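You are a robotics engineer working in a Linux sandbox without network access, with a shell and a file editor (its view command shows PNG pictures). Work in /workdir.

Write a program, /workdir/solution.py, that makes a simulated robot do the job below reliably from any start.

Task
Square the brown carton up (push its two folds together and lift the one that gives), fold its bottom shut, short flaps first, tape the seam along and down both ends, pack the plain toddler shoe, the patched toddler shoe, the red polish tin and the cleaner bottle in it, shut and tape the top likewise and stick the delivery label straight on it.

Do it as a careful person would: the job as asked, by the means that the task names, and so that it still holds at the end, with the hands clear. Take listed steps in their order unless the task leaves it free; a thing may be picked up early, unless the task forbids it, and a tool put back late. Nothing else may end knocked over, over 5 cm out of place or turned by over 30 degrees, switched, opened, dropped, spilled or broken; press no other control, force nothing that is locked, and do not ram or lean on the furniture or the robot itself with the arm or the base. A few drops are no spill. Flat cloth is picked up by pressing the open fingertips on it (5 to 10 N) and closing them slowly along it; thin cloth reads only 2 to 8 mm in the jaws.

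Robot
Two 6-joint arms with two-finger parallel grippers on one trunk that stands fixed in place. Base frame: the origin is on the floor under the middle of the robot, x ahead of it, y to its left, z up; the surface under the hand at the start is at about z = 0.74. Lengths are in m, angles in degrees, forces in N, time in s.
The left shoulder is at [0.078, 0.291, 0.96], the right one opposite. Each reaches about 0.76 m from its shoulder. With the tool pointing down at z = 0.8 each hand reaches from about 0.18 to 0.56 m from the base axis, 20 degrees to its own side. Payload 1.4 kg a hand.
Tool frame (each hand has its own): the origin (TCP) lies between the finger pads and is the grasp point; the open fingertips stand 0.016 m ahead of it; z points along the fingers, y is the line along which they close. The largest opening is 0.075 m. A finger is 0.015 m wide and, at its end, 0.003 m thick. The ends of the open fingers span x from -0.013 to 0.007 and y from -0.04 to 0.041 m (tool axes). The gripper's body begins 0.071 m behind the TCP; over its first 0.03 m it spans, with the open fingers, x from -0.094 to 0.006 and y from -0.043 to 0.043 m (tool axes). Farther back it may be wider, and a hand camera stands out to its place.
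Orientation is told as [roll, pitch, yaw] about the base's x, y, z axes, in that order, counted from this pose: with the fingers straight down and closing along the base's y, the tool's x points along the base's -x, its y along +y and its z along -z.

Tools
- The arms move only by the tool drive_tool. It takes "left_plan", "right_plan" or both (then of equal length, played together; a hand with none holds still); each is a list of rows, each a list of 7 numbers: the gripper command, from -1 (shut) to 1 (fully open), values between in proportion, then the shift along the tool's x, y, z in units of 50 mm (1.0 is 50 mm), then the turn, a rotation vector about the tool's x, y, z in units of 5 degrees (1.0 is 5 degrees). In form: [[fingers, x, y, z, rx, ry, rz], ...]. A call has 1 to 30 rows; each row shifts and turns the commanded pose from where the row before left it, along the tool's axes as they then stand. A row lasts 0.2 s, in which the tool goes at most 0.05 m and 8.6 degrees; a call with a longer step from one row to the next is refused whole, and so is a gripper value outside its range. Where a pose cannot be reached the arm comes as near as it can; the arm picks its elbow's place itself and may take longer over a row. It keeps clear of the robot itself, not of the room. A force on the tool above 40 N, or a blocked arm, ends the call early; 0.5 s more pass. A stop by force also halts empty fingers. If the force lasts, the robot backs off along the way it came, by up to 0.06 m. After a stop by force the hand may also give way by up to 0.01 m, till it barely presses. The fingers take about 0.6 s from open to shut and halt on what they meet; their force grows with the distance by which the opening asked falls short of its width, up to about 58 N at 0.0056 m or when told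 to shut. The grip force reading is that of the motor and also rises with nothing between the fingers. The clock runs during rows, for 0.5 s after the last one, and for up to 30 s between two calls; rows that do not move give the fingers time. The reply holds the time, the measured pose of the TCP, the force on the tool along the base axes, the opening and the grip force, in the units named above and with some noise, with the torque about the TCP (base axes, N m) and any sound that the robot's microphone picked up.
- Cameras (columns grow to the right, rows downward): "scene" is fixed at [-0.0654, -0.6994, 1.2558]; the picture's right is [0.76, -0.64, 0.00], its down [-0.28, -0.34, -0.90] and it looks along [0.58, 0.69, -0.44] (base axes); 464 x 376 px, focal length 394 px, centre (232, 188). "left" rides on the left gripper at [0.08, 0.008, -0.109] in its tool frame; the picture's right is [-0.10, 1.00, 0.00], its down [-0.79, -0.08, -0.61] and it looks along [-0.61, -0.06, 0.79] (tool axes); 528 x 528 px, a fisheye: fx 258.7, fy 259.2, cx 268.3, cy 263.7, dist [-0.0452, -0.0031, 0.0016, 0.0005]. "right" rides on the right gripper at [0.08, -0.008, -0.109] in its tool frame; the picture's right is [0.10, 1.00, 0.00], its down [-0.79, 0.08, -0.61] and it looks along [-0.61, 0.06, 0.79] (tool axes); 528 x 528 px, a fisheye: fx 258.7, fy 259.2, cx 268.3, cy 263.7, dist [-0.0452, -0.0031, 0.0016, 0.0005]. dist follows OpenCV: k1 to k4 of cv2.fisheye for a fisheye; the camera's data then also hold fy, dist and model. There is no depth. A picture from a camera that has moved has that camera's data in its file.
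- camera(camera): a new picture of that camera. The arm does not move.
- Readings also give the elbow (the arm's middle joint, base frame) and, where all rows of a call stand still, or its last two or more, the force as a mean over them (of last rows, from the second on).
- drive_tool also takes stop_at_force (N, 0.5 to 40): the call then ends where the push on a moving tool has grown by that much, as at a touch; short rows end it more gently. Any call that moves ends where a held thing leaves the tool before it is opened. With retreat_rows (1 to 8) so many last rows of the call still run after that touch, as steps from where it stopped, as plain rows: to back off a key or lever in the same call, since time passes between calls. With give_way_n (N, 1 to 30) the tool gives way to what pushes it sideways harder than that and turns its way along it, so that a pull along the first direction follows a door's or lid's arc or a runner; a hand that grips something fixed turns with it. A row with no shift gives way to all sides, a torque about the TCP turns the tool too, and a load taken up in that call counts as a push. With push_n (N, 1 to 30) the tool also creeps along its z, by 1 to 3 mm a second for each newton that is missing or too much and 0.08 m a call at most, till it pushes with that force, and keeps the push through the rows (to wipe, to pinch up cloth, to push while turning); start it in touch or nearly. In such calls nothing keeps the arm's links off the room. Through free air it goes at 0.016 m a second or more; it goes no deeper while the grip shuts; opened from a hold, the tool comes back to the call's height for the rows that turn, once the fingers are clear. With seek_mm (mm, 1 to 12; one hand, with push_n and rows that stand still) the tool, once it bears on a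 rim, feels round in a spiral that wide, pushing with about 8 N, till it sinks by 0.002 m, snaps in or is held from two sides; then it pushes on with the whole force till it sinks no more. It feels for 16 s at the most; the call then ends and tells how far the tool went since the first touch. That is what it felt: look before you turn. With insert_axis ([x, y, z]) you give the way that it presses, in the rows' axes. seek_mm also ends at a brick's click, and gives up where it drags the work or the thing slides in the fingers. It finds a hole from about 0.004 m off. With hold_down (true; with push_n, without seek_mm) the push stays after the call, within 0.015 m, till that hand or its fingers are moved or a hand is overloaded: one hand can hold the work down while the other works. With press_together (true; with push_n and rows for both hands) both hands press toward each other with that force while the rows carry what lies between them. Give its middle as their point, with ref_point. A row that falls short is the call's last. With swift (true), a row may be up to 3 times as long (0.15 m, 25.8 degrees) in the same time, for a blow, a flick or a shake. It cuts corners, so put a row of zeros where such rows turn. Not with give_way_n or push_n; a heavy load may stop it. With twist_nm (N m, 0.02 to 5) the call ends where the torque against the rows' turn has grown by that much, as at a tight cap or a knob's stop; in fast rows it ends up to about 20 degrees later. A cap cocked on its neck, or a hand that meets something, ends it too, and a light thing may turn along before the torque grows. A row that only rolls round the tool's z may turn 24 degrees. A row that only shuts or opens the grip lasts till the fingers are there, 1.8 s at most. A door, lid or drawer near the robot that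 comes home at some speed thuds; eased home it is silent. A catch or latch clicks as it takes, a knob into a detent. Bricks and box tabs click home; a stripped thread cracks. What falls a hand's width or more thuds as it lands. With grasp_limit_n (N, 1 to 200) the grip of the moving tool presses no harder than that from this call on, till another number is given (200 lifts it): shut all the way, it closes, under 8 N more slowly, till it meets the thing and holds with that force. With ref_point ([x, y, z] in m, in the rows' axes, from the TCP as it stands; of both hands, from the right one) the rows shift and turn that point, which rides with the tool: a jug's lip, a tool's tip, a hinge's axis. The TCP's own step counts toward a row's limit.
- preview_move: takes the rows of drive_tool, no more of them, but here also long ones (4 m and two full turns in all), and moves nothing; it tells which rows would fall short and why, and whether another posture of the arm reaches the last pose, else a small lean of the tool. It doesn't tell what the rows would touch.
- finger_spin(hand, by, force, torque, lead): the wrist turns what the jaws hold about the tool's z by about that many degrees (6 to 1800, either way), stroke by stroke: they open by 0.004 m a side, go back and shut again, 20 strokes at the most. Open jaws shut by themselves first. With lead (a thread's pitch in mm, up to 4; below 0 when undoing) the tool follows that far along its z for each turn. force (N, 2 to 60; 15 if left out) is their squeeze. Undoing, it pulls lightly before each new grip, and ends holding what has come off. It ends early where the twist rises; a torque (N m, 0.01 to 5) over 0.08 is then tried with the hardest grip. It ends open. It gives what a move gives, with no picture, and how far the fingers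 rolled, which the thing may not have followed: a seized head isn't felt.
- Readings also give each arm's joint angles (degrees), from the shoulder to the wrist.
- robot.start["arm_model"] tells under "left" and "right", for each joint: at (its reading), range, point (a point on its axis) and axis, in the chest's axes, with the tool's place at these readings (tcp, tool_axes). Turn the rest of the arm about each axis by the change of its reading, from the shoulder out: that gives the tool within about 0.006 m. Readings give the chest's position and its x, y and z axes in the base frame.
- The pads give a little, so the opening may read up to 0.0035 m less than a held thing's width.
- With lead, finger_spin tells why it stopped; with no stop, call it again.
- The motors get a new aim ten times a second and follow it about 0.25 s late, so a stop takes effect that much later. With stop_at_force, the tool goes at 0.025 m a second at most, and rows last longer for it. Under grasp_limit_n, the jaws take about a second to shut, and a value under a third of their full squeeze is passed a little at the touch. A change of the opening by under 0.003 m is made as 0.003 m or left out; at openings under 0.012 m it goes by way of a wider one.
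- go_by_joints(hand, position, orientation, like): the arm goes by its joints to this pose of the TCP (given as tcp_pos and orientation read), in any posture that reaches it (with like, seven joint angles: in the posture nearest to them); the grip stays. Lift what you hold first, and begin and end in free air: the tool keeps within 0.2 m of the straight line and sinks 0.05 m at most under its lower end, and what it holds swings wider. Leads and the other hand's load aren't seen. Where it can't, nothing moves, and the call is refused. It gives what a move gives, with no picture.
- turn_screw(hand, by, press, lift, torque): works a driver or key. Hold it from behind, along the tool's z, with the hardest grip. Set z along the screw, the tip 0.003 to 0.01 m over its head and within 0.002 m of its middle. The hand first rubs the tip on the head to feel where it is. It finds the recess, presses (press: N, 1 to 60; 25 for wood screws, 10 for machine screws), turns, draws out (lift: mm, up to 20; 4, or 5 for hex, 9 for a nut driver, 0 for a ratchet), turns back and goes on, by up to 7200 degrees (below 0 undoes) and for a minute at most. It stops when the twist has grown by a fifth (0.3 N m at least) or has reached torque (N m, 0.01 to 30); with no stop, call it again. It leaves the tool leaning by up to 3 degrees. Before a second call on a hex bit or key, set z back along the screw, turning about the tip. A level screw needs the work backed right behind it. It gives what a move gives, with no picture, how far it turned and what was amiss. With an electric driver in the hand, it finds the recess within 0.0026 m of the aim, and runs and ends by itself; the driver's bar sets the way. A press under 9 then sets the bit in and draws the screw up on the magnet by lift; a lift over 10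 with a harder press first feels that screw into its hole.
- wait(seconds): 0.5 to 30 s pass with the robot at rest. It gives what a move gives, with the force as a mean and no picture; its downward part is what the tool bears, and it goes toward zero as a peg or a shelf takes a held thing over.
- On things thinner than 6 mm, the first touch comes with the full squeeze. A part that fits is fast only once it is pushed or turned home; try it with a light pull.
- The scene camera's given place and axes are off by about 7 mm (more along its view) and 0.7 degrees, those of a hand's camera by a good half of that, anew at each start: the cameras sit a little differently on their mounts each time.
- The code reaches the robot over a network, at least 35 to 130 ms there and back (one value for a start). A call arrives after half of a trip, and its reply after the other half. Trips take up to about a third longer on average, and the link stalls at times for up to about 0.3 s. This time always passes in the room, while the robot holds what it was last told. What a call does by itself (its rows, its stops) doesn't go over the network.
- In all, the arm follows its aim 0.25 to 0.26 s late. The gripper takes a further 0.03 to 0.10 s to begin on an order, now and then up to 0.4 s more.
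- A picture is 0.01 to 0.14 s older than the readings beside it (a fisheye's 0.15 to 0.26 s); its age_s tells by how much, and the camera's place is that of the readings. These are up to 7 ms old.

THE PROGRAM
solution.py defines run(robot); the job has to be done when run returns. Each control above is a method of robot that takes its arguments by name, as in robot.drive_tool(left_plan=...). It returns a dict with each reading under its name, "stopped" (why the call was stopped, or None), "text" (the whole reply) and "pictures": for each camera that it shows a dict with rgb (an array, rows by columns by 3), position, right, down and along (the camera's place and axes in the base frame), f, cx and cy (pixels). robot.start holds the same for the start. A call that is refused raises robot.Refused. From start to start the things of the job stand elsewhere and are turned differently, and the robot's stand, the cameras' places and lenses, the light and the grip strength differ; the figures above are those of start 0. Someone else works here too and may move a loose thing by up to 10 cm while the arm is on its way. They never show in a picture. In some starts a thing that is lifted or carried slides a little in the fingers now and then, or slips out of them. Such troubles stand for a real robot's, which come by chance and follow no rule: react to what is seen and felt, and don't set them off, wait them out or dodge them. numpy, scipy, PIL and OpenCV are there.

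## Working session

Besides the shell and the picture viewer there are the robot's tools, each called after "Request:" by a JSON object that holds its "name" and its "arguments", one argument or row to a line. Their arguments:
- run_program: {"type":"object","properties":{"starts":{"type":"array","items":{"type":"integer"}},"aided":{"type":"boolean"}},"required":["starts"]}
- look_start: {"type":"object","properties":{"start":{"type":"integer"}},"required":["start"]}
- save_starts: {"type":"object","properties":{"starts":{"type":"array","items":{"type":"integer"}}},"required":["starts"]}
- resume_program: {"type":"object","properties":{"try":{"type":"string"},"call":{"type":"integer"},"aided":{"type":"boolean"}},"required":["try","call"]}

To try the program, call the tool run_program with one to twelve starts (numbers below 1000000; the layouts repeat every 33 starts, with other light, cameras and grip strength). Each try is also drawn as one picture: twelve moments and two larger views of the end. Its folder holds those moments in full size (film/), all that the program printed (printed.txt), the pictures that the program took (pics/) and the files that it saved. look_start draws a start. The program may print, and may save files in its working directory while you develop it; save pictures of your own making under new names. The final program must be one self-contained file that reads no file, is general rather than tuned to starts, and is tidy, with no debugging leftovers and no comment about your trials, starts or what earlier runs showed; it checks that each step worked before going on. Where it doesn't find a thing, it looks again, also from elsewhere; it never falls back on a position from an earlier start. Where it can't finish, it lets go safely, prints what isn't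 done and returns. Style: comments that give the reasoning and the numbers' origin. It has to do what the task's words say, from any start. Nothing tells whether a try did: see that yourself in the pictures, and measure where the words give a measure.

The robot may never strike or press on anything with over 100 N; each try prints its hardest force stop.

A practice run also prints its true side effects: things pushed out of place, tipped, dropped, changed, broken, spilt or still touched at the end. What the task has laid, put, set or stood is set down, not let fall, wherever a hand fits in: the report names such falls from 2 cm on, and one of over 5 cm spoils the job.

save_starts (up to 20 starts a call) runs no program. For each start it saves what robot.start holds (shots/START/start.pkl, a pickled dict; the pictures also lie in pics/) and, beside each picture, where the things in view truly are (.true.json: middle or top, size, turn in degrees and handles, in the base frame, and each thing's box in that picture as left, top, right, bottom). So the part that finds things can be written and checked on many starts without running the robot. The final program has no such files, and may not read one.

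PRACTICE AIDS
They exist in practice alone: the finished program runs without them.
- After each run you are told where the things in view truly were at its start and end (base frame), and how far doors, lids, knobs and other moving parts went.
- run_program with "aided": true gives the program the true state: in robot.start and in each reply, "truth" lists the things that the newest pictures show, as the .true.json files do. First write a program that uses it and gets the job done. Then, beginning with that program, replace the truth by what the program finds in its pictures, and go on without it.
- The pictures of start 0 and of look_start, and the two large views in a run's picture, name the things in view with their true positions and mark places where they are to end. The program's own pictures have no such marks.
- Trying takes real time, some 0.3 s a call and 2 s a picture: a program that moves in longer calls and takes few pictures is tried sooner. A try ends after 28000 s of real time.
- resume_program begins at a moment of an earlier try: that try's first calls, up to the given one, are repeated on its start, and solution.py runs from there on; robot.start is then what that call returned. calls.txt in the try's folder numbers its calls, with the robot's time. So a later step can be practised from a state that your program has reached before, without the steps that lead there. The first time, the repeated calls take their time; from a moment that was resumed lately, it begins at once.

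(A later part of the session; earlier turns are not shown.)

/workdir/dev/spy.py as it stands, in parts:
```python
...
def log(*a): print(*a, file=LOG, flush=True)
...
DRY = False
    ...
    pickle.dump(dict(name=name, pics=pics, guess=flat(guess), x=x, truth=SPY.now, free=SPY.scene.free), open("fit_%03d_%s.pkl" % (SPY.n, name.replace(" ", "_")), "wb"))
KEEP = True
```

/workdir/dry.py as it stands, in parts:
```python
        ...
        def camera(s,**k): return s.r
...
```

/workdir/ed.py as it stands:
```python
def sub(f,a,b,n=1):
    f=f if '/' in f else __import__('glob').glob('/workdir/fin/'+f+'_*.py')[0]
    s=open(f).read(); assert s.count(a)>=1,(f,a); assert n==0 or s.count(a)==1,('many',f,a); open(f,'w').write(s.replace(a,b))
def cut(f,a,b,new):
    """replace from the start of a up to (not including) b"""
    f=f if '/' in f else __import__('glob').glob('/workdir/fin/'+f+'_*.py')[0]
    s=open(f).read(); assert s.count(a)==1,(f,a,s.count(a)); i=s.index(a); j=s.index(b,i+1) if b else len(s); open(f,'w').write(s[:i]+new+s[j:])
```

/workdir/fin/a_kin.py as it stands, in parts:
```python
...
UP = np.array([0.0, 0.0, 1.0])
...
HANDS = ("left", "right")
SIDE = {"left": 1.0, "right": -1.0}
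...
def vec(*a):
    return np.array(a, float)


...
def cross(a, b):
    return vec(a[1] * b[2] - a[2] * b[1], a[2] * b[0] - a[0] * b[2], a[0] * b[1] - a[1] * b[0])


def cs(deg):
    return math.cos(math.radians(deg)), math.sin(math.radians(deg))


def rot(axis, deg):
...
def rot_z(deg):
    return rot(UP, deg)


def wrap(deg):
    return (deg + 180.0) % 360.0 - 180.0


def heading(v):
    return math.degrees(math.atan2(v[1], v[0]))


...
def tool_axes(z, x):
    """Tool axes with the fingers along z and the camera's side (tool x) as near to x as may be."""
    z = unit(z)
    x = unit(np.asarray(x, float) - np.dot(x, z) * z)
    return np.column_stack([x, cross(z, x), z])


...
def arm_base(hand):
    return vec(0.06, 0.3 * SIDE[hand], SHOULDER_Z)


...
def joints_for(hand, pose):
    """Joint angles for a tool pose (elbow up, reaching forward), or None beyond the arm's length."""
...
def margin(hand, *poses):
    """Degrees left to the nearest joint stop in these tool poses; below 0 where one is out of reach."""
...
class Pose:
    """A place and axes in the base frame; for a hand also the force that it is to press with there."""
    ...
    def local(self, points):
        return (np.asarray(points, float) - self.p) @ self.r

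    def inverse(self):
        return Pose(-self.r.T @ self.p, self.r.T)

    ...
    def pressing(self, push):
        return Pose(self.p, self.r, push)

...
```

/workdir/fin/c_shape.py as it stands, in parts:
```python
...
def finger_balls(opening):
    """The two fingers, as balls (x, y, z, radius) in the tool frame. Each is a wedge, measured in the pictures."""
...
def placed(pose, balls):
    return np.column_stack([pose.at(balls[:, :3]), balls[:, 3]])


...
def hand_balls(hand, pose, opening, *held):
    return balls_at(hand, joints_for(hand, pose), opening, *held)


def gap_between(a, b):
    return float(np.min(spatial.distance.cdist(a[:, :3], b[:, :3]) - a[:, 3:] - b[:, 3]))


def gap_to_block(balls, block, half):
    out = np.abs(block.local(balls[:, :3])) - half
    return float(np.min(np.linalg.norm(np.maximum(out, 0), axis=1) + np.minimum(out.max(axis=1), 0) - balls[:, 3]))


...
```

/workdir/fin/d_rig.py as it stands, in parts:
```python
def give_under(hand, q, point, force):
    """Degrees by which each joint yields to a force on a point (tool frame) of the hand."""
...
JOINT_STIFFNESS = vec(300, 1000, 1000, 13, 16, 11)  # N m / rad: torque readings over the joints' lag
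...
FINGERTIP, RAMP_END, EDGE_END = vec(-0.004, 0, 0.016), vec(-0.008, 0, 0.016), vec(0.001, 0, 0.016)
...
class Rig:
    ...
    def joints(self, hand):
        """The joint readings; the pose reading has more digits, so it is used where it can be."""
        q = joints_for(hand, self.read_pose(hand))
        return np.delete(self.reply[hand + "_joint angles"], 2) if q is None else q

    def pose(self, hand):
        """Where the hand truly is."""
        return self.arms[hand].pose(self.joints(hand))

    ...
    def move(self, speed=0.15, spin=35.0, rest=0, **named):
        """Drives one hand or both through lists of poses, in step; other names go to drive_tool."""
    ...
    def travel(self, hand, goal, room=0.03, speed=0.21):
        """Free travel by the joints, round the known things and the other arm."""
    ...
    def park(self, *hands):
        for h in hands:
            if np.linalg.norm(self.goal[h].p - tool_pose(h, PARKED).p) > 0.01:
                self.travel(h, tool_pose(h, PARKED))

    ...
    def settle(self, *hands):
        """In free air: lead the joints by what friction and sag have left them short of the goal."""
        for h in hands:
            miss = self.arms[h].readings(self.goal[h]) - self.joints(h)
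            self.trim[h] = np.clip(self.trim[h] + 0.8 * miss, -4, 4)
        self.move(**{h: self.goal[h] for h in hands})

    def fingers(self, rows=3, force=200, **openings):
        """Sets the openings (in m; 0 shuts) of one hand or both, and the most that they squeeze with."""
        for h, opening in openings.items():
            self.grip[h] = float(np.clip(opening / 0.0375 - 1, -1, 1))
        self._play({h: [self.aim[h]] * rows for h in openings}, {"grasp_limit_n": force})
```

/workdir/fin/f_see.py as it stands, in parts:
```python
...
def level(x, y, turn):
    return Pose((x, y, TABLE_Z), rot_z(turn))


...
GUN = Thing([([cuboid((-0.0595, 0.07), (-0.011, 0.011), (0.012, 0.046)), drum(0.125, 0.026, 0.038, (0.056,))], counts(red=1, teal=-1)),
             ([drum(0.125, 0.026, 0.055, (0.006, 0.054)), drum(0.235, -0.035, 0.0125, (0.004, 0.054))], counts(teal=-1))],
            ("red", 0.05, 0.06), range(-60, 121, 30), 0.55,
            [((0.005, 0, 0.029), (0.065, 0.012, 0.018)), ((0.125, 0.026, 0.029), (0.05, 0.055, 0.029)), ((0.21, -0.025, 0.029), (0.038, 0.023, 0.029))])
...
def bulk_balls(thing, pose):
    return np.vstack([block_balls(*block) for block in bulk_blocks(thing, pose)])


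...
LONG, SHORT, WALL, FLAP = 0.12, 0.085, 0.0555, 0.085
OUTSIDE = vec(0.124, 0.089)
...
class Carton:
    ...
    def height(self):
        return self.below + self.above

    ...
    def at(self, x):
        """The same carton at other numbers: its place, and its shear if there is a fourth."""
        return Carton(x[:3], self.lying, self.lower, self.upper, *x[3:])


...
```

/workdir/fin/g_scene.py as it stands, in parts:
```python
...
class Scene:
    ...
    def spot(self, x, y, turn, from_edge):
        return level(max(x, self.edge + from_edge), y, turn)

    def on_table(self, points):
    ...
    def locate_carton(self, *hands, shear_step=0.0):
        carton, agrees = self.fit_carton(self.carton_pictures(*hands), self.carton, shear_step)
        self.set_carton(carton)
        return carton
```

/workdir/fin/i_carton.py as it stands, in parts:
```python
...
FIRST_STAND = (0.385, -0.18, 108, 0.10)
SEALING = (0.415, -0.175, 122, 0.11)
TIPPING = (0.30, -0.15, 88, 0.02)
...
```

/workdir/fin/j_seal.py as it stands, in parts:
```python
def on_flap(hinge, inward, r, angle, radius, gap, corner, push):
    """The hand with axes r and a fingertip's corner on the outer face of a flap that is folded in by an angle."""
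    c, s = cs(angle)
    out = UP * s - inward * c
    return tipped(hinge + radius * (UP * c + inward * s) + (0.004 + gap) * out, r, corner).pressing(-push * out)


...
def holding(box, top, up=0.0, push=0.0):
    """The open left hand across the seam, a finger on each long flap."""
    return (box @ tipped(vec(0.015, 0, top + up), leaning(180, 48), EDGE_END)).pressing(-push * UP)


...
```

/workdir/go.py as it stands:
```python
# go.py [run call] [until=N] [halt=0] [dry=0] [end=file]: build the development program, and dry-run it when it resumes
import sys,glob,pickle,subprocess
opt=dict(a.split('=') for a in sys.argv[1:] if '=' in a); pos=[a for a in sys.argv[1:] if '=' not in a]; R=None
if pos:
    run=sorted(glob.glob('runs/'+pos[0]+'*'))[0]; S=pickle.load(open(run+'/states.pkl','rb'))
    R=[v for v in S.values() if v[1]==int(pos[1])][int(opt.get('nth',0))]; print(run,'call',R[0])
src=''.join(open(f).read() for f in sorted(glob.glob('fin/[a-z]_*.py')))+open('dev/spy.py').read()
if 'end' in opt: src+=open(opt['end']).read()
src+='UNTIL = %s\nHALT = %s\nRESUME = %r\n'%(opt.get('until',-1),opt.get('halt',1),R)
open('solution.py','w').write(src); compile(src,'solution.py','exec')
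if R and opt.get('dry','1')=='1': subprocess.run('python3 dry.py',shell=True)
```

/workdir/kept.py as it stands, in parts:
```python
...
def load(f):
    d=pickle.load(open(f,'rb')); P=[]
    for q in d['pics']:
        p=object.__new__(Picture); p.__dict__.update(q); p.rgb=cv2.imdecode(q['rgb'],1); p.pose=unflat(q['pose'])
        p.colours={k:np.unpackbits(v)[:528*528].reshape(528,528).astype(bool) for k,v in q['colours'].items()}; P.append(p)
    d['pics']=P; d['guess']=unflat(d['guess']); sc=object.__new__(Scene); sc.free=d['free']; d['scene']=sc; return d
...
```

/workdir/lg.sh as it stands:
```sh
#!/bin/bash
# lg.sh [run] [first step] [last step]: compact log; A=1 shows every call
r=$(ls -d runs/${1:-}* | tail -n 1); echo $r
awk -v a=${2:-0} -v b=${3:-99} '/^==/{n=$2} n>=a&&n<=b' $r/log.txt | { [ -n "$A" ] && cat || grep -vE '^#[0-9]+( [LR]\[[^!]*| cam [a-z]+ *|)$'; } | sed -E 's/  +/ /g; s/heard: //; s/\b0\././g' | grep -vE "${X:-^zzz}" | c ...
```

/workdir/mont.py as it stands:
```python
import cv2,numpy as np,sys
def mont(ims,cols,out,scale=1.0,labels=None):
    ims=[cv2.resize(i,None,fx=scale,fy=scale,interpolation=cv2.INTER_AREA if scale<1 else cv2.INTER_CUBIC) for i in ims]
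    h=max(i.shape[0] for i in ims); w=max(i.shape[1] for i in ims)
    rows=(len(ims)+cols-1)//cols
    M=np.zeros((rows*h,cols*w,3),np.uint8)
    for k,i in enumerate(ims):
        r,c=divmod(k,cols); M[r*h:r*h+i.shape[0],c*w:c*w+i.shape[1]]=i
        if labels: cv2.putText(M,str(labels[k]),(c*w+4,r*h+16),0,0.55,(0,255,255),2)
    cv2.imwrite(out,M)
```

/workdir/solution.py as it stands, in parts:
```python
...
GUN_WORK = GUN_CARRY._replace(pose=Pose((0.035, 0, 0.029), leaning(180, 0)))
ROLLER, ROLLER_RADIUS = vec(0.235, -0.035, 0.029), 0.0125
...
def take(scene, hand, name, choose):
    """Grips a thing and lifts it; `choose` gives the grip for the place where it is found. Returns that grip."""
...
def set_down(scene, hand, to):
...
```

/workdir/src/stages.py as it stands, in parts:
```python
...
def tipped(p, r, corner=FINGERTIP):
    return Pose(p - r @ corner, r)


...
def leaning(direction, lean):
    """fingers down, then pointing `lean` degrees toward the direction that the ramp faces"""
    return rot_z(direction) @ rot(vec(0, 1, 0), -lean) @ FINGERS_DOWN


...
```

```bash
cd /workdir; ls runs/084_start7/film; cat > o12.py <<'E'
from kept import *
grip=GUN_WORK; inv=grip.pose.inverse(); GB=placed(inv,bulk_balls(GUN,Pose((0,0,0)))); end=OUTSIDE[0]+ROLLER_RADIUS
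def gunpose(box,top,along,up,slope):
    s=box.r[:,0]; nose, back = -(s * cs(slope)[0] + UP * cs(slope)[1]), UP * cs(slope)[0] - s * cs(slope)[1]
    return tipped(box.at((along, 0, top + up)), np.column_stack([nose, back, cross(nose, back)]), ROLLER)@grip.pose
def stroke(box,top,sl=0.015):
    return [gunpose(box,top,*a) for a in ((-.05,.0125,78),(0.03,.0125,62),(.09,.0125,50),(end+sl,.0125,45),(end+sl,-.005,36),(end+sl,-.06,35),(end+sl,-.06,54),(end+.037+sl,-.055,50))]
if __name__=='__main__':
  box=level(.421,-.186,122); top=.199
  L=box@tipped(vec(0.055, -0.063, top), tool_axes(vec(-1.25, 0.78, -1), rot_z(8) @ vec(1, 0, 0)), EDGE_END); lb=hand_balls('left',L,0)
  for P in stroke(box,top):
    rb=hand_balls('right',P,.022,GB); D=spatial.distance.cdist(lb[:,:3],rb[:,:3])-lb[:,3:]-rb[:,3]; i,j=np.unravel_index(D.argmin(),D.shape)
    print(round(margin('right',P)),round(1000*D.min()),'left ball',lb[i].round(3),'right ball (tool)',P.local(rb[j,:3]).round(3),rb[j,3])
  for hd in (112,122,132):
   for top in (.199,.116):
    box=level(.415,-.175,hd); S=stroke(box,top); RB=np.vstack([hand_balls('right',P,.022,GB) for P in S]); res=[]
    for s0,f0,az,lean,roll in itertools.product((.1,.07,.04,0),(-.065,-.078),range(90,181,15),(35,45,55,65,75),(-60,-30,0,30,60)):
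        L=box@tipped(vec(s0,f0,top),leaning(az,lean)@rot_z(roll),EDGE_END); m=margin('left',L)
        if m<8: continue
        lb=hand_balls('left',L,0); low=gap_to_block(lb[len(finger_balls(0)):],box@Pose((0,0,top/2)),vec(.124,.089,top/2))
        if low>.008: res.append((round(1000*gap_between(lb,RB)),s0,f0,az,lean,roll,round(m),round(np.max(lb[:,0]+lb[:,3]),2)))
    print(hd,top,'right margin',round(margin('right',*S)),sorted(res)[::-1][:5])
E
python3 o12.py; python3 - <<'E'
import cv2,glob,numpy as np
fs=sorted(glob.glob('/workdir/runs/084_start7/film/*'))[8:12]
cv2.imwrite('/workdir/v/m1.png',np.hstack([cv2.resize(cv2.imread(f)[100:340,90:330],None,fx=2,fy=2,interpolation=cv2.INTER_CUBIC) for f in fs]))
E
```

```text
00_145s.png
01_164s.png
02_187s.png
03_217s.png
04_243s.png
05_275s.png
06_337s.png
07_377s.png
08_421s.png
09_467s.png
10_519s.png
11_560s.png
46 101 left ball [ 0.45  -0.107  0.944  0.002] right ball (tool) [0.19  0.025 0.006] 0.023
39 44 left ball [ 0.447 -0.106  0.942  0.002] right ball (tool) [0.19  0.025 0.006] 0.023
38 42 left ball [ 0.444 -0.087  0.957  0.004] right ball (tool) [0.19  0.025 0.006] 0.023
42 26 left ball [0.293 0.152 1.141 0.04 ] right ball (tool) [-0.083 -0.     0.006] 0.012
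39 6 left ball [0.263 0.171 1.145 0.04 ] right ball (tool) [-0.083  0.     0.006] 0.012
31 32 left ball [0.38  0.031 0.979 0.02 ] right ball (tool) [ 0.09  -0.026  0.   ] 0.029
31 34 left ball [0.38  0.031 0.979 0.02 ] right ball (tool) [0.09 0.   0.  ] 0.029
38 15 left ball [0.293 0.152 1.141 0.04 ] right ball (tool) [-0.083  0.     0.006] 0.012
112 0.199 right margin 32 [(-8, 0.1, -0.078, 135, 75, 0, 13, np.float64(0.6)), (-10, 0.1, -0.078, 150, 75, -60, 19, np.float64(0.59)), (-13, 0.1, -0.078, 150, 75, -30, 20, np.float64(0.57)), (-14, 0.1, -0.078, 165, 75, -60, 32, np.float64(0.55)), (-15, 0.1, -0.065, 135, 75, -30, 11, np.float64(0.61))]
112 0.116 right margin 17 [(8, 0.1, -0.078, 150, 75, -30, 20, np.float64(0.57)), (8, 0.1, -0.078, 150, 75, -60, 19, np.float64(0.59)), (4, 0.1, -0.065, 150, 75, -30, 20, np.float64(0.55)), (4, 0.1, -0.065, 150, 75, -60, 20, np.float64(0.57)), (4, 0.1, -0.078, 150, 65, -60, 28, np.float64(0.59))]
122 0.199 right margin 31 [(36, 0.1, -0.078, 135, 75, -60, 16, np.float64(0.58)), (34, 0.1, -0.078, 135, 75, -30, 17, np.float64(0.56)), (33, 0.1, -0.078, 150, 75, -60, 28, np.float64(0.53)), (32, 0.1, -0.078, 135, 75, 0, 17, np.float64(0.54)), (31, 0.1, -0.065, 135, 75, -60, 17, np.float64(0.57))]
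122 0.116 right margin 9 [(54, 0.1, -0.078, 135, 75, -60, 16, np.float64(0.58)), (52, 0.1, -0.078, 135, 75, -30, 17, np.float64(0.56)), (51, 0.1, -0.078, 150, 75, -60, 28, np.float64(0.53)), (47, 0.1, -0.078, 135, 75, 0, 17, np.float64(0.54)), (47, 0.1, -0.078, 135, 65, -60, 26, np.float64(0.58))]
132 0.199 right margin 23 [(57, 0, -0.078, 135, 75, -60, 26, np.float64(0.58)), (57, 0, -0.078, 135, 65, -60, 19, np.float64(0.59)), (56, 0, -0.078, 135, 75, -30, 28, np.float64(0.56)), (55, 0.07, -0.078, 135, 75, -60, 25, np.float64(0.54)), (55, 0.07, -0.078, 135, 65, -60, 33, np.float64(0.55))]
132 0.116 right margin 1 [(57, 0, -0.078, 135, 75, -60, 28, np.float64(0.58)), (57, 0, -0.078, 135, 65, -60, 23, np.float64(0.59)), (57, 0, -0.078, 135, 55, -60, 16, np.float64(0.59)), (56, 0, -0.078, 135, 75, -30, 29, np.float64(0.56)), (56, 0, -0.078, 120, 75, -30, 13, np.float64(0.62))]
```

View /workdir/v/m1.png

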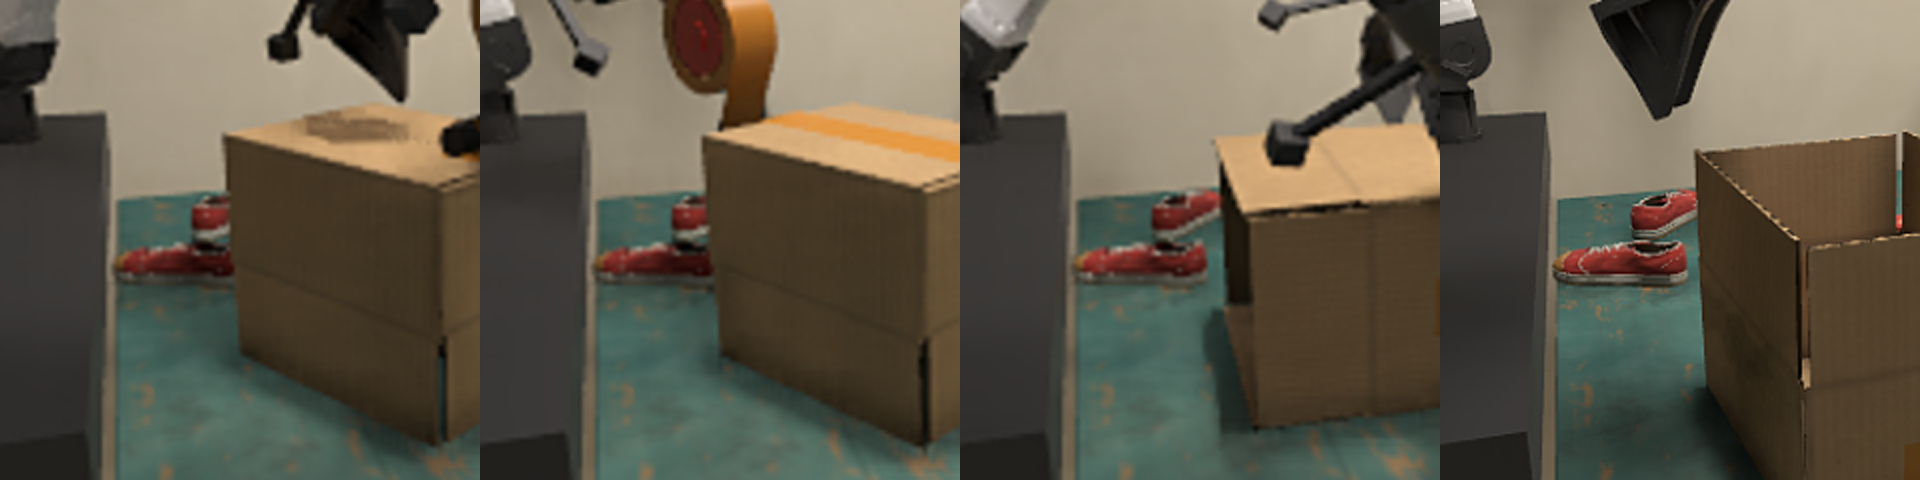

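```bash
cd /workdir; cat > o13.py <<'E'
from o12 import *
def short_m(box,top):
    out=[]
    for h in HANDS:
        inward=-SIDE[h]*box.r[:,0]; hinge=box.at((LONG*SIDE[h],-0.008,top-.006))
        def finger(skew,angle):
            lean = np.interp(angle, (0, 15, 30, 60, 90, 120, 135, 150, 165), (12, 14, 18, 27, 30, 27, 23, 17, 8)); ahead = np.interp(angle, (30, 60, 90, 150), (40, 33, 24, 18))
            along = -(UP * cs(ahead)[0] + box.r[:, 1] * cs(ahead)[1]) * cs(lean)[0] + inward * cs(lean)[1]
            return on_flap(hinge, inward, tool_axes(along, -inward) @ rot_z(skew), angle, .062,0,RAMP_END,0)
        out.append(max(margin(h,*(finger(k,a) for a in (0,60,90,150))) for k in (0,10,20,30,-10)))
    return min(out)
def long_m(box,top,tilt=12,lean=56):
    f=box.r[:,1]; ax={"left": box.r @ rot(vec(1, 0, 0), tilt) @ leaning(180, lean), "right": box.r @ leaning(-90, 46)}
    return [min(margin(h,on_flap(box.at((0,-SHORT*SIDE[h],top-.002)),f*SIDE[h],ax[h],a,.064,g,EDGE_END,0)) for a,g in ((0,.03),(0,0),(45,0),(90,0))) for h in HANDS]
def full(box,top): return [gunpose(box,top,-end-.035,-.06,102),gunpose(box,top,-end,.01,102)]+stroke(box,top,.008)
def aside(box,top):
    RB=np.vstack([hand_balls('right',P,.022,GB) for P in stroke(box,top,.008)]); res=[(-99,)]
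    for s0,az,lean,roll in itertools.product((.07,.04),(120,135,150,165),(50,58,66),(-40,-20,0)):
        L=box@tipped(vec(s0,-.062,top),leaning(az,lean)@rot_z(roll),EDGE_END); m=margin('left',L)
        if m<8: continue
        lb=hand_balls('left',L,0); low=gap_to_block(lb[len(finger_balls(0)):],box@Pose((0,0,top/2)),vec(.124,.089,top/2))
        if low>.008: res.append((round(1000*gap_between(lb,RB)),s0,az,lean,roll))
    return max(res)
stand=(Pose((-0.06, 0, 0.78)), vec(0.2, 0.45, 0.1))
if __name__=='__main__':
  for x in (.40,.42,.445,.47):
    rows=[]
    for y,hd in itertools.product((-.2,-.17,-.14,-.11),(122,128,134,140)):
        box=level(x,y,hd); r=[]
        for top in (.199,.116):
            F=full(box,top); r+=[round(short_m(box,top)),*map(round,long_m(box,top)),round(margin('right',*F))]
        if min(r[1:4]+r[5:])<3: continue
        a=[aside(box,top) for top in (.199,.116)]; st=min(gap_to_block(hand_balls('right',P,.022,GB),*stand) for P in full(box,.116))
        rows.append((min(min(r[1:4]+r[4:]),a[0][0]/3,a[1][0]/3),y,hd,r,a,round(1000*st)))
    for row in sorted(rows)[::-1][:5]: print(x,'%.0f'%row[0],*row[1:])
E
python3 o13.py
```

```text
0.4 11 -0.11 128 [11, 32, 45, 32, 25, 39, 27, 12] [(32, 0.07, 135, 66, -40), (39, 0.07, 135, 66, -40)] 11
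0.4 8 -0.14 128 [4, 30, 44, 29, 19, 36, 26, 8] [(39, 0.07, 135, 66, -40), (39, 0.07, 135, 66, -40)] 11
0.4 7 -0.11 134 [0, 35, 47, 29, 17, 42, 29, 7] [(39, 0.07, 135, 66, -40), (39, 0.07, 135, 66, -40)] 3
0.4 7 -0.17 122 [8, 22, 42, 28, 20, 30, 25, 8] [(21, 0.07, 135, 66, -20), (37, 0.07, 135, 66, -40)] 22
0.4 5 -0.14 122 [15, 25, 43, 32, 26, 33, 25, 12] [(14, 0.07, 135, 66, 0), (28, 0.07, 135, 66, -40)] 22
0.42 9 -0.11 128 [12, 29, 47, 32, 24, 36, 29, 12] [(26, 0.07, 120, 66, -40), (39, 0.07, 135, 66, -40)] 30
0.42 8 -0.14 128 [5, 26, 47, 30, 18, 33, 29, 8] [(36, 0.07, 120, 66, -40), (39, 0.07, 135, 66, -40)] 30
0.42 7 -0.11 134 [1, 33, 49, 29, 17, 39, 32, 7] [(39, 0.07, 135, 66, -40), (39, 0.07, 135, 66, -40)] 21
0.42 5 -0.2 122 [-90, 13, 43, 26, 14, 22, 28, 5] [(25, 0.07, 135, 66, -40), (39, 0.07, 135, 66, -40)] 42
0.42 4 -0.17 122 [9, 18, 45, 30, 20, 26, 27, 9] [(13, 0.07, 150, 66, -40), (29, 0.07, 135, 66, -40)] 42
0.445 8 -0.14 128 [6, 22, 49, 31, 18, 29, 33, 8] [(25, 0.07, 135, 66, -20), (39, 0.07, 135, 66, -40)] 45
0.445 7 -0.11 134 [2, 29, 47, 30, 16, 36, 36, 7] [(39, 0.07, 135, 66, -40), (39, 0.07, 135, 66, -40)] 34
0.445 5 -0.11 128 [14, 25, 48, 32, 24, 32, 33, 12] [(15, 0.07, 135, 66, 0), (30, 0.07, 135, 66, -40)] 45
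0.445 4 -0.17 128 [-90, 18, 47, 27, 13, 26, 34, 4] [(37, 0.07, 135, 66, -40), (39, 0.07, 135, 66, -40)] 45
0.445 3 -0.14 134 [-90, 26, 47, 26, 11, 33, 36, 3] [(39, 0.07, 135, 66, -40), (39, 0.07, 135, 66, -40)] 34
0.47 8 -0.11 134 [2, 24, 45, 31, 15, 32, 41, 8] [(39, 0.07, 120, 66, -40), (39, 0.07, 135, 66, -40)] 45
0.47 5 -0.14 128 [5, 16, 46, 31, 18, 25, 37, 9] [(16, 0.07, 150, 66, -40), (33, 0.07, 135, 66, -40)] 45
0.47 5 -0.17 128 [-90, 11, 47, 28, 13, 21, 38, 5] [(29, 0.07, 135, 66, -40), (39, 0.07, 135, 66, -40)] 45
0.47 4 -0.14 134 [-90, 21, 45, 27, 10, 29, 41, 4] [(39, 0.07, 135, 66, -40), (39, 0.07, 135, 66, -40)] 45
0.47 3 -0.11 140 [-90, 28, 43, 26, 8, 35, 45, 3] [(39, 0.07, 135, 66, -40), (39, 0.07, 135, 66, -40)] 40
```

```bash
cd /workdir; sed -i 's/itertools.product((-.2,-.17,-.14,-.11),(122,128,134,140))/itertools.product((-.12,-.095,-.07,-.045),(128,132,136,140,144))/; s/for x in (.40,.42,.445,.47)/for x in (.415,.44,.47)/; s/\[::-1\]\[:5\]/[::-1][:6]/' o13.py; python3 o13.py; python3 - <<'E'
import glob,json,numpy as np
for s in range(33):
    T={}
    for f in glob.glob(f'/workdir/shots/{s}/pics/*.true.json'):
        d=json.load(open(f)); d=d if isinstance(d,list) else d.get('things',d)
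        for t in d: T[t['name']]=t
    print(s,*['%s %.2f,%.2f'%(n[:3],*T[n]['centre'][:2]) for n in T if not n.startswith(('brown','deliv','red tape')) and (T[n]['centre'][1]<.1 or n.startswith('label') and T[n]['centre'][1]<.2)],end=' | ')
E
```

```text
0.415 11 -0.045 136 [11, 38, 48, 33, 26, 45, 34, 14] [(34, 0.04, 120, 66, -40), (39, 0.07, 135, 66, -40)] 14
0.415 11 -0.045 140 [5, 40, 47, 32, 21, 47, 35, 11] [(39, 0.07, 135, 66, -40), (39, 0.07, 135, 66, -40)] 10
0.415 11 -0.07 136 [6, 37, 49, 32, 21, 43, 33, 11] [(39, 0.07, 135, 66, -40), (39, 0.07, 135, 66, -40)] 14
0.415 11 -0.095 132 [8, 33, 48, 32, 22, 40, 30, 11] [(39, 0.07, 135, 66, -40), (39, 0.07, 135, 66, -40)] 19
0.415 11 -0.07 132 [13, 35, 49, 33, 27, 41, 31, 14] [(32, 0.04, 120, 66, -40), (39, 0.07, 135, 66, -40)] 19
0.415 10 -0.12 128 [10, 29, 47, 32, 22, 36, 28, 11] [(30, 0.07, 135, 66, -20), (39, 0.07, 135, 66, -40)] 25
0.44 11 -0.045 140 [6, 37, 45, 32, 20, 43, 40, 11] [(39, 0.07, 135, 66, -40), (39, 0.07, 135, 66, -40)] 22
0.44 11 -0.07 136 [8, 34, 46, 32, 21, 40, 37, 11] [(39, 0.07, 135, 66, -40), (39, 0.07, 135, 66, -40)] 27
0.44 11 -0.095 132 [10, 29, 48, 32, 21, 36, 34, 11] [(35, 0.04, 120, 66, -40), (39, 0.07, 135, 66, -40)] 35
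0.44 11 -0.045 136 [13, 35, 45, 33, 25, 41, 38, 14] [(32, 0.04, 120, 66, -40), (39, 0.07, 135, 66, -40)] 27
0.44 9 -0.07 132 [15, 31, 47, 33, 26, 38, 35, 14] [(28, 0.04, 120, 66, -40), (39, 0.07, 135, 66, -40)] 35
0.44 8 -0.045 144 [0, 39, 44, 30, 15, 45, 42, 8] [(39, 0.07, 135, 66, -40), (39, 0.07, 135, 66, -40)] 20
0.47 11 -0.045 140 [-2, 33, 42, 29, 15, 39, 46, 11] [(39, 0.07, 135, 66, -40), (39, 0.07, 135, 66, -40)] 40
0.47 11 -0.07 136 [3, 29, 43, 32, 19, 36, 42, 12] [(32, 0.07, 135, 66, -20), (39, 0.07, 135, 66, -40)] 45
0.47 8 -0.045 144 [-18, 35, 41, 25, 8, 41, 48, 8] [(39, 0.07, 135, 66, -40), (39, 0.07, 135, 66, -40)] 34
0.47 8 -0.07 140 [-6, 31, 42, 28, 14, 38, 45, 8] [(39, 0.07, 135, 66, -40), (39, 0.07, 135, 66, -40)] 40
0.47 8 -0.095 136 [2, 27, 44, 31, 15, 34, 42, 8] [(39, 0.07, 135, 66, -40), (39, 0.07, 135, 66, -40)] 45
0.47 8 -0.12 132 [3, 22, 45, 31, 16, 30, 39, 8] [(32, 0.07, 120, 66, -20), (39, 0.07, 135, 66, -40)] 45
0 pat 0.39,0.07 cle 0.69,0.01 lab 0.59,0.18 | 1 pat 0.39,0.02 red 0.56,0.00 cle 0.65,-0.04 | 2 | 3 cle 0.64,0.06 | 4 | 5 red 0.49,0.04 | 6 pat 0.36,0.03 red 0.52,0.02 cle 0.71,-0.07 | 7 pat 0.23,0.09 | 8 pat 0.45,-0.01 cle 0.69,-0.11 | 9 | 10 pat 0.35,0.08 red 0.59,0.05 cle 0.52,0.03 lab 0.60,0.16 | 11 pat 0.40,0.08 red 0.70,0.04 cle 0.57,-0.02 lab 0.60,0.17 | 12 pat 0.30,0.01 red 0.50,-0.02 cle 0.34,0.10 | 13 pat 0.29,0.03 red 0.42,-0.01 cle 0.49,0.04 lab 0.52,0.15 | 14 | 15 red 0.70,0.03 | 16 cle 0.71,0.00 | 17 red 0.62,0.01 | 18 red 0.63,-0.03 | 19 | 20 pat 0.37,0.06 red 0.53,0.02 cle 0.64,-0.01 lab 0.59,0.14 | 21 cle 0.70,0.00 | 22 pat 0.39,0.04 red 0.59,0.01 | 23 pat 0.34,0.02 red 0.50,0.01 cle 0.59,-0.05 lab 0.54,0.14 | 24 red 0.45,0.04 cle 0.61,0.05 | 25 cle 0.54,0.05 | 26 | 27 cle 0.71,0.02 | 28 pat 0.35,0.07 red 0.51,0.03 cle 0.62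,0.00 lab 0.59,0.18 | 29 red 0.51,0.08 cle 0.69,0.01 | 30 red 0.68,0.09 | 31 pat 0.33,0.07 red 0.50,-0.02 cle 0.60,0.08 | 32 pat 0.34,0.10 red 0.52,0.06 cle 0.61,0.01 | 
```

```bash
cd /workdir; python3 - <<'E'
from ed import *
sub('i','SEALING = (0.415, -0.175, 122, 0.11)','SEALING = (0.42, -0.11, None, 0.11)')
sub('g','''        return level(max(x, self.edge + from_edge), y, turn)
''','''        """A work place. With no turn given it points at the left shoulder."""
        x = max(x, self.edge + from_edge)
        return level(x, y, heading(arm_base("left") - vec(x, y, 0)) if turn is None else turn)
''')
sub('dev/spy.py','KEEP = True','''KEEP = True
def felt(rig, hand):
    q, load = rig.joints(hand), rig.load[hand]
    lag = joints_for(hand, rig.aim[hand]) - q - give_under(hand, q, load.middle, load.weight * UP) - rig.trim[hand]
    G = np.array([give_under(hand, q, load.point, e) for e in np.eye(3)]).T
    W = vec(0.1, 0.1, 0.1, 1, 1, 1) * JOINT_STIFFNESS
    return np.linalg.lstsq(G * W[:, None], lag * W, rcond=None)[0]
def true_box(box):
    if not SPY.truth or DRY: return ""
    SPY.camera(camera="scene"); t = SPY.now.get("brown carton")
    return "" if not t else "wall %s y%.0f t%s" % (np.round(1000 * box.local(t["centre"])).astype(int).tolist(), wrap(t["yaw"] - heading(box.r[:, 0])), t.get("tilt"))''')
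E
cat > dev/x_tape.py <<'E'
def dev_end(scene):
    rig, box, top = scene.rig, scene.carton.frame(), scene.carton.height() - 0.0005
    grip = take(scene, "right", "gun", lambda at: GUN_WORK)
    s, end = box.r[:, 0], OUTSIDE[0] + ROLLER_RADIUS
    def gun(along, up, slope, ahead=0.0, down=0.0):
        nose, back = -(s * cs(slope)[0] + UP * cs(slope)[1]), UP * cs(slope)[0] - s * cs(slope)[1]
        frame = tipped(box.at((along, 0, top + up)), np.column_stack([nose, back, cross(nose, back)]), ROLLER)
        return (frame @ grip.pose).pressing(ahead * s - down * UP)
    def roll(*steps, left=None, see=False):
        rig.move(speed=0.025, spin=15, rest=1, right=[gun(*step) for step in steps], **({"left": left} if left else {}))
        at = box.local((rig.pose("right") @ grip.pose.inverse()).at(ROLLER)) - top * UP
        t = rig.reply["text"]
        log("   R", np.round(np.multiply(steps[-1][:2], 1000)).astype(int).tolist(), steps[-1][2:], "->", np.round(1000 * at).astype(int).tolist(), "F", np.round(felt(rig, "right") @ box.r, 1).tolist(), "rip" * t.count("rip"), "SNAP" * t.count("snap"), true_box(box) if see else "")
        return at[0], at[2]
    def hold(lead, push=20): return holding(scene.hold, top).pressing(-push * UP - lead * s)
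    def aside(up, push=0.0, lead=0.0):
        return (box @ tipped(vec(0.06, -0.062, top + up), leaning(135, 64) @ rot_z(-30), EDGE_END)).pressing(lead * s - push * UP)
    rig.travel("right", gun(-end - 0.035, -0.05, 102), speed=0.15)
    rig.settle("right")
    roll((-end - 0.035, -0.05, 102), left=hold(0), see=True)
    for F in (0, 2, 3, 4, 5, 6, 7, 8):
        along, up = roll((-end, -0.05, 102, F), left=hold(F / 2), see=F in (3, 8))
    for z in np.arange(-0.045, -0.004, 0.005):
        along, up = roll((-end, z, 102, 8, -1))
        if up > -0.012: break
    along, up = roll((-end, z, 102, 8, -1), see=True)
    near, up = roll((-end, z, 102, 2.5, -1), left=hold(0), see=True)
    for rise in np.arange(z + 0.004, 0.035, 0.004):
        along, up = roll((-end, rise, 102, 2.5, -1))
        if along > near + 0.007: break
    for F in (0, 3, 5, 7, 10):
        along, lid = roll((near + 0.02, up + 0.001, 98, 0, F))
    for x in (0.03, 0.04, 0.05, 0.06): along, lid = roll((near + x, lid, 95, 1, 10))
    rig.move(speed=0.06, left=[holding(scene.hold, top, 0, 6), holding(scene.hold, top, 0.025)])
    rig.fingers(left=0)
    rig.move(speed=0.06, left=[aside(0.025), aside(0), aside(0, 16)])
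    log("   left F", np.round(felt(rig, "left") @ box.r, 1), np.round(1000 * box.local(rig.pose("left").at(EDGE_END))))
    far = near + 2 * end
    roll((-0.05, lid, 78, 2, 10), see=True); roll((0.03, lid, 62, 2, 10)); along, lid = roll((far - 0.055, lid, 50, 2, 10), see=True)
    for beyond in np.arange(-0.045, 0.02, 0.005):
        along, up = roll((far + beyond, lid, 45, 1, 8))
        if along > far - 0.024: break
    last = far + beyond
    for beyond in np.arange(0, 0.05, 0.004):
        along, up = roll((last + beyond, lid, 42, 1, 2.5))
        if up < lid - 0.005: break
    far = along
    roll((far + 0.002, lid - 0.016, 38, 0, 0))
    for F in (2, 4, 6, 8): along, up = roll((far, lid - 0.02, 35, -F, 0), left=aside(0, 16, F / 2), see=F in (2, 8))
    for z in np.arange(0.028, 0.07, 0.008): roll((far, lid - z, 35, -8, 1))
    roll((far, lid - z, 42, -6), see=True); roll((far, lid - z, 48, -6)); roll((far, lid - z, 54, -6))
    roll((far, lid - z, 50), left=aside(0, 16)); roll((far + 0.037, lid - z + 0.005, 50), see=True)
    rig.move(speed=0.06, left=[aside(0), aside(0.03)])
    rig.park("left")
    set_down(scene, "right", scene.rest)
    scene.locate_carton("right", "left")
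    SPY.camera(camera="scene")
E
python3 go.py 083 7 until=9 end=dev/x_tape.py
```

```text
resume dry to step 9 1s over  near {} 
runs/083_start7 call 171
```

Request:
{"name": "resume_program", "arguments": {
  "try": "083_start7",
  "call": 171,
  "aided": true
}}

```text
start 7: the program ran to its end; ended at 546 s after 146 calls; force stops 0; side effects: none; picture: runs/085_start7/film.png
truly, at the start (base frame, m): brown carton middle [0.341, -0.132, 0.742], turned -103.0 degrees; plain toddler shoe middle [0.297, 0.27, 0.761], turned -32.0 degrees; brown carton inside top [0.292, -0.122, 0.828], turned -103.0 degrees; patched toddler shoe middle [0.231, 0.091, 0.761], turned 64.0 degrees; red polish tin middle [0.563, 0.111, 0.752], turned 117.0 degrees; cleaner bottle middle [0.456, 0.102, 0.784], turned -172.0 degrees; delivery label middle [0.43, 0.252, 0.815], turned -107.0 degrees; brown carton left bottom flap middle [0.256, -0.077, 0.749], turned to 0.0 degrees (shut 90.0, open 0.0); brown carton front bottom flap middle [0.244, -0.111, 0.742], turned to 0.0 degrees (shut 90.0, open 0.0); brown carton left wall middle [0.348, -0.098, 0.749], turned to 2.0 degrees (shut 90.0, open 0.0); label feeder middle [0.455, 0.245, 0.777], turned -107.0 degrees; brown carton left top flap middle [0.441, -0.119, 0.749], turned to 0.0 degrees (shut 90.0, open 0.0); brown carton front top flap middle [0.437, -0.154, 0.742], turned to 0.0 degrees (shut 90.0, open 0.0); brown carton back bottom flap middle [0.207, -0.276, 0.752], turned to 0.0 degrees (shut 90.0, open 0.0); brown carton back wall middle [0.304, -0.298, 0.752], turned to 178.0 degrees (shut 90.0, open 0.0); brown carton right bottom flap middle [0.203, -0.312, 0.745], turned to -0.0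 degrees (shut 90.0, open 0.0)
truly, at the end (base frame, m): brown carton middle [0.347, -0.172, 0.881], turned -49.0 degrees; plain toddler shoe middle [0.297, 0.27, 0.761], turned -32.0 degrees; brown carton inside top [0.412, -0.114, 0.931], turned -49.0 degrees; patched toddler shoe middle [0.231, 0.091, 0.761], turned 64.0 degrees; red polish tin middle [0.563, 0.111, 0.752], turned 117.0 degrees; cleaner bottle middle [0.456, 0.102, 0.784], turned -172.0 degrees; delivery label middle [0.43, 0.252, 0.815], turned -107.0 degrees; brown carton left bottom flap middle [0.36, -0.053, 0.93], turned to 93.9 degrees (shut 90.0, open 0.0); brown carton front bottom flap middle [0.38, -0.143, 0.937], turned to 90.2 degrees (shut 90.0, open 0.0); brown carton back bottom flap middle [0.442, -0.082, 0.937], turned to 90.3 degrees (shut 90.0, open 0.0); brown carton left wall middle [0.33, -0.021, 0.881], turned to 91.6 degrees (shut 90.0, open 0.0); brown carton back wall middle [0.474, -0.053, 0.881], turned to 88.4 degrees (shut 90.0, open 0.0); brown carton right bottom flap middle [0.462, -0.172, 0.933], turned to 90.2 degrees (shut 90.0, open 0.0); brown carton left top flap middle [0.33, -0.021, 0.787], turned to 0.0 degrees (shut 90.0, open 0.0); brown carton front top flap middle [0.348, -0.171, 0.783], turned to 0.6 degrees (shut 90.0, open 0.0); brown carton right wall middle [0.492, -0.204, 0.881], turned to 91.6 degrees (shut 90.0, open 0.0)
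truly, parts that move: brown carton left bottom flap turns from 90 (shut) to 0 (open) degrees: 0 at the start, 0 to 94.1 on the way, 93.9 at the end; brown carton front bottom flap turns from 90 (shut) to 0 (open) degrees: 0 at the start, -2.6 to 90.3 on the way, 90.2 at the end; brown carton left wall turns from 90 (shut) to 0 (open) degrees: 2 at the start, 2 to 92.1 on the way, 91.6 at the end; brown carton left top flap turns from 90 (shut) to 0 (open) degrees: 0 at the start, 0 to 0 on the way, 0 at the end; brown carton front top flap turns from 90 (shut) to 0 (open) degrees: 0 at the start, 0 to 0.6 on the way, 0.6 at the end; brown carton back bottom flap turns from 90 (shut) to 0 (open) degrees: 0 at the start, -1.4 to 90.3 on the way, 90.3 at the end; brown carton back wall turns from 90 (shut) to 0 (open) degrees: 178 at the start, 87.9 to 178 on the way, 88.4 at the end; brown carton right bottom flap turns from 90 (shut) to 0 (open) degrees: -0 at the start, -0 to 92.7 on the way, 90.2 at the end
```

```bash
cd /workdir; X='^#[0-9]+ [LR].*!(rip|snap|, )*$' W=130 ./lg.sh "" 7 12
```

```text
runs/085_start7
== 7 bring it between the hands call 171 t318 cpu0
 best reach the near flap 0 1.1
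#184 cam right lebf=94 lew=88 ribf=89
 carton .420 -.111 132 off 1 8 1 q0.96
== 8 fold the long bottom flaps call 187 t342 cpu1
 long margins {'left': [33, 36, 42], 'right': [49, 51, 50]}
 angles [23. 23.]
 angles [55. 58.]
 angles [91. 87.]
#205 cam right babf=90 frbf=90 lebf=94 lew=92 ribf=90
 carton .433 -.120 134 off 7 3 2 q0.98
== 9 tape the bottom call 208 t373 cpu1
 search gun .280 -.670 10 off 13 3 -0 q0.80
 search gun .281 -.669 10 off 14 4 -0 q0.58
 R [-172, -50] (102,) -> [-171, 0, -50] F [-.2, .3, .0] wall [1, 95, 141] y178 t90
 R [-136, -50] (102, 0) -> [-133, 2, -49] F [1.0, -4.3, -3.3] 
 R [-136, -50] (102, 2) -> [-127, 1, -48] F [1.7, -1.3, -1.6] 
 R [-136, -50] (102, 3) -> [-126, 1, -48] F [2.5, -1.2, -1.5] wall [1, 95, 141] y178 t90
 R [-136, -50] (102, 4) -> [-126, 2, -48] F [4.1, -2.9, -3.0] 
 R [-136, -50] (102, 5) -> [-125, 2, -48] F [5.0, -2.8, -2.9] rip 
 R [-136, -50] (102, 6) -> [-124, 2, -47] F [6.6, -4.9, -4.4] 
 R [-136, -50] (102, 7) -> [-123, 2, -47] F [7.0, -3.5, -3.3] 
 R [-136, -50] (102, 8) -> [-106, 9, -47] F [6.4, -3.8, -2.6] wall [21, 98, 141] y177 t90
 R [-136, -45] (102, 8, -1) -> [-105, 7, -42] F [4.2, 1.4, 1.8] 
 R [-136, -40] (102, 8, -1) -> [-105, 6, -37] F [4.0, 2.2, 2.2] 
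 R [-136, -35] (102, 8, -1) -> [-106, 6, -32] F [4.0, 2.0, 2.1] 
 R [-136, -30] (102, 8, -1) -> [-106, 7, -27] F [4.5, .8, 1.2] rip 
 R [-136, -25] (102, 8, -1) -> [-105, 7, -22] F [4.3, 1.3, 1.6] 
 R [-136, -20] (102, 8, -1) -> [-106, 6, -17] F [4.1, 1.9, 2.1] 
 R [-136, -15] (102, 8, -1) -> [-105, 6, -12] F [3.8, 2.3, 2.4] 
 R [-136, -10] (102, 8, -1) -> [-88, 9, 4] F [4.7, -2.0, -5.3] rip 
 R [-136, -10] (102, 8, -1) -> [-70, 17, 5] F [3.3, -3.5, -4.3] wall [23, 98, 141] y177 t90
 R [-136, -10] (102, 2.5, -1) -> [-112, 5, -3] F [3.2, -7.9, -7.1] wall [23, 98, 141] y177 t90
 R [-136, -6] (102, 2.5, -1) -> [-112, 5, -1] F [1.6, -4.0, -3.4] 
 R [-136, -2] (102, 2.5, -1) -> [-113, 4, 3] F [1.7, -3.8, -3.7] 
 R [-136, 2] (102, 2.5, -1) -> [-114, 4, 7] F [1.4, -3.1, -2.9] 
 R [-136, 6] (102, 2.5, -1) -> [-113, 4, 10] F [.9, -2.1, -1.9] 
 R [-136, 10] (102, 2.5, -1) -> [-114, 5, 14] F [1.2, -2.6, -2.4] 
 R [-136, 14] (102, 2.5, -1) -> [-113, 5, 17] F [.4, -1.0, -.7] 
 R [-136, 18] (102, 2.5, -1) -> [-113, 5, 21] F [.3, -.5, -.3] 
 R [-136, 22] (102, 2.5, -1) -> [-113, 5, 27] F [1.3, -3.0, -2.7] 
 R [-136, 26] (102, 2.5, -1) -> [-113, 5, 30] F [1.1, -2.4, -2.1] 
 R [-136, 30] (102, 2.5, -1) -> [-113, 5, 35] F [1.5, -3.5, -3.0] 
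 R [-136, 34] (102, 2.5, -1) -> [-113, 5, 39] F [1.7, -4.1, -3.5] 
 R [-92, 40] (98, 0, 0) -> [-90, 0, 43] F [2.3, -9.7, -8.5] 
 R [-92, 40] (98, 0, 3) -> [-90, 3, 38] F [1.6, -7.0, -7.3] 
 R [-92, 40] (98, 0, 5) -> [-91, 7, 35] F [2.4, -9.6, -9.5] 
 R [-92, 40] (98, 0, 7) -> [-90, 9, 32] F [3.3, -12.7, -12.5] 
 R [-92, 40] (98, 0, 10) -> [-90, 14, 25] F [2.6, -9.6, -9.9] 
 R [-82, 25] (95, 1, 10) -> [-66, 20, 6] F [1.0, -3.9, -4.2] 
 R [-72, 6] (95, 1, 10) -> [-62, 12, 1] F [5.9, -21.8, -26.0] rip 
 R [-62, 1] (95, 1, 10) -> [-58, 6, 0] F [4.9, -18.7, -24.7] 
 R [-52, 0] (95, 1, 10) -> [-51, 4, 0] F [4.2, -15.0, -22.2] rip 
 left F [ -4.9 5.4 -19.5] [ 60. -63. 199.]
 R [-50, 0] (78, 2, 10) -> [-36, 7, -1] F [-.2, -31.7, -40.9] rip wall [23, 98, 141] y177 t90
 R [30, 0] (62, 2, 10) -> [40, 6, -2] F [-12.5, -37.0, -46.9] ripriprip 
 R [106, 0] (50, 2, 10) -> [114, 3, -1] F [-11.5, -22.6, -29.3] ripripriprip wall [23, 98, 141] y177 t90
 R [116, -1] (45, 1, 8) -> [119, 4, 0] F [-12.5, -19.9, -24.3] rip 
 R [121, -1] (45, 1, 8) -> [123, 5, 0] F [-11.3, -18.3, -22.9] 
 R [126, -1] (45, 1, 8) -> [128, 5, 0] F [-10.6, -17.3, -22.1] 
 R [131, -1] (45, 1, 8) -> [132, 4, 0] F [-8.7, -14.5, -19.7] 
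 R [136, -1] (45, 1, 8) -> [136, 4, 0] F [-7.5, -12.7, -18.3] 
 R [141, -1] (45, 1, 8) -> [156, 9, -18] F [-8.2, -13.6, -14.9] 
 R [141, -1] (42, 1, 2.5) -> [153, 3, -10] F [-6.8, -10.2, -8.3] 
 R [155, -17] (38, 0, 0) -> [155, 2, -15] F [-4.7, -5.9, -4.9] 
 R [153, -21] (35, -2, 0) -> [151, 4, -17] F [-8.6, -8.1, -6.7] wall [23, 98, 141] y177 t90
 R [153, -21] (35, -4, 0) -> [149, 4, -17] F [-8.2, -5.6, -4.7] 
 R [153, -21] (35, -6, 0) -> [148, 4, -16] F [-9.9, -5.4, -4.6] rip 
 R [153, -21] (35, -8, 0) -> [146, 6, -15] F [-12.0, -5.8, -4.9] wall [23, 99, 141] y177 t90
 R [153, -29] (35, -8, 1) -> [146, 5, -23] F [-10.5, -4.1, -4.5] 
 R [153, -37] (35, -8, 1) -> [146, 5, -30] F [-12.1, -5.7, -6.0] rip 
 R [153, -45] (35, -8, 1) -> [146, 5, -39] F [-11.0, -4.6, -5.0] 
 R [153, -53] (35, -8, 1) -> [146, 5, -47] F [-11.2, -4.8, -5.2] rip 
 R [153, -61] (35, -8, 1) -> [146, 6, -55] F [-10.8, -4.5, -4.8] 
 R [153, -69] (35, -8, 1) -> [146, 6, -63] F [-11.6, -5.3, -5.6] 
 R [153, -69] (42, -6) -> [146, 3, -63] F [-7.4, -2.9, -3.6] wall [23, 99, 141] y177 t90
 R [153, -69] (48, -6) -> [147, 4, -63] F [-12.5, -11.2, -10.5] 
 R [153, -69] (54, -6) -> [148, 2, -62] F [-15.2, -18.3, -17.1] SNAP 
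 R [153, -69] (50,) -> [154, 4, -68] F [-9.3, -16.0, -13.5] 
 R [190, -64] (50,) -> [189, 3, -62] F [-4.3, -8.0, -6.9] wall [21, 99, 141] y177 t90
 carton .416 -.110 133 off 5 2 2 q0.96
```

```bash
cd /workdir; ls runs/085_start7/pics | tail -n 5; python3 - <<'E'
import cv2,glob,numpy as np
P=sorted(glob.glob('/workdir/runs/085_start7/pics/*.png'))[-3:]
a=[cv2.imread(f) for f in P]
g=lambda i: np.clip((i/255.)**0.7*255,0,255).astype(np.uint8)
ims=[g(a[0])[60:400,90:430],g(a[1])[60:400,90:430],a[2][100:340,150:390]]
cv2.imwrite('/workdir/v/m1.png',np.hstack([cv2.resize(i,(600,600),interpolation=cv2.INTER_CUBIC) for i in ims]))
E
```

```text
356_right.png
359_left.json
359_left.png
360_scene.json
360_scene.png
```

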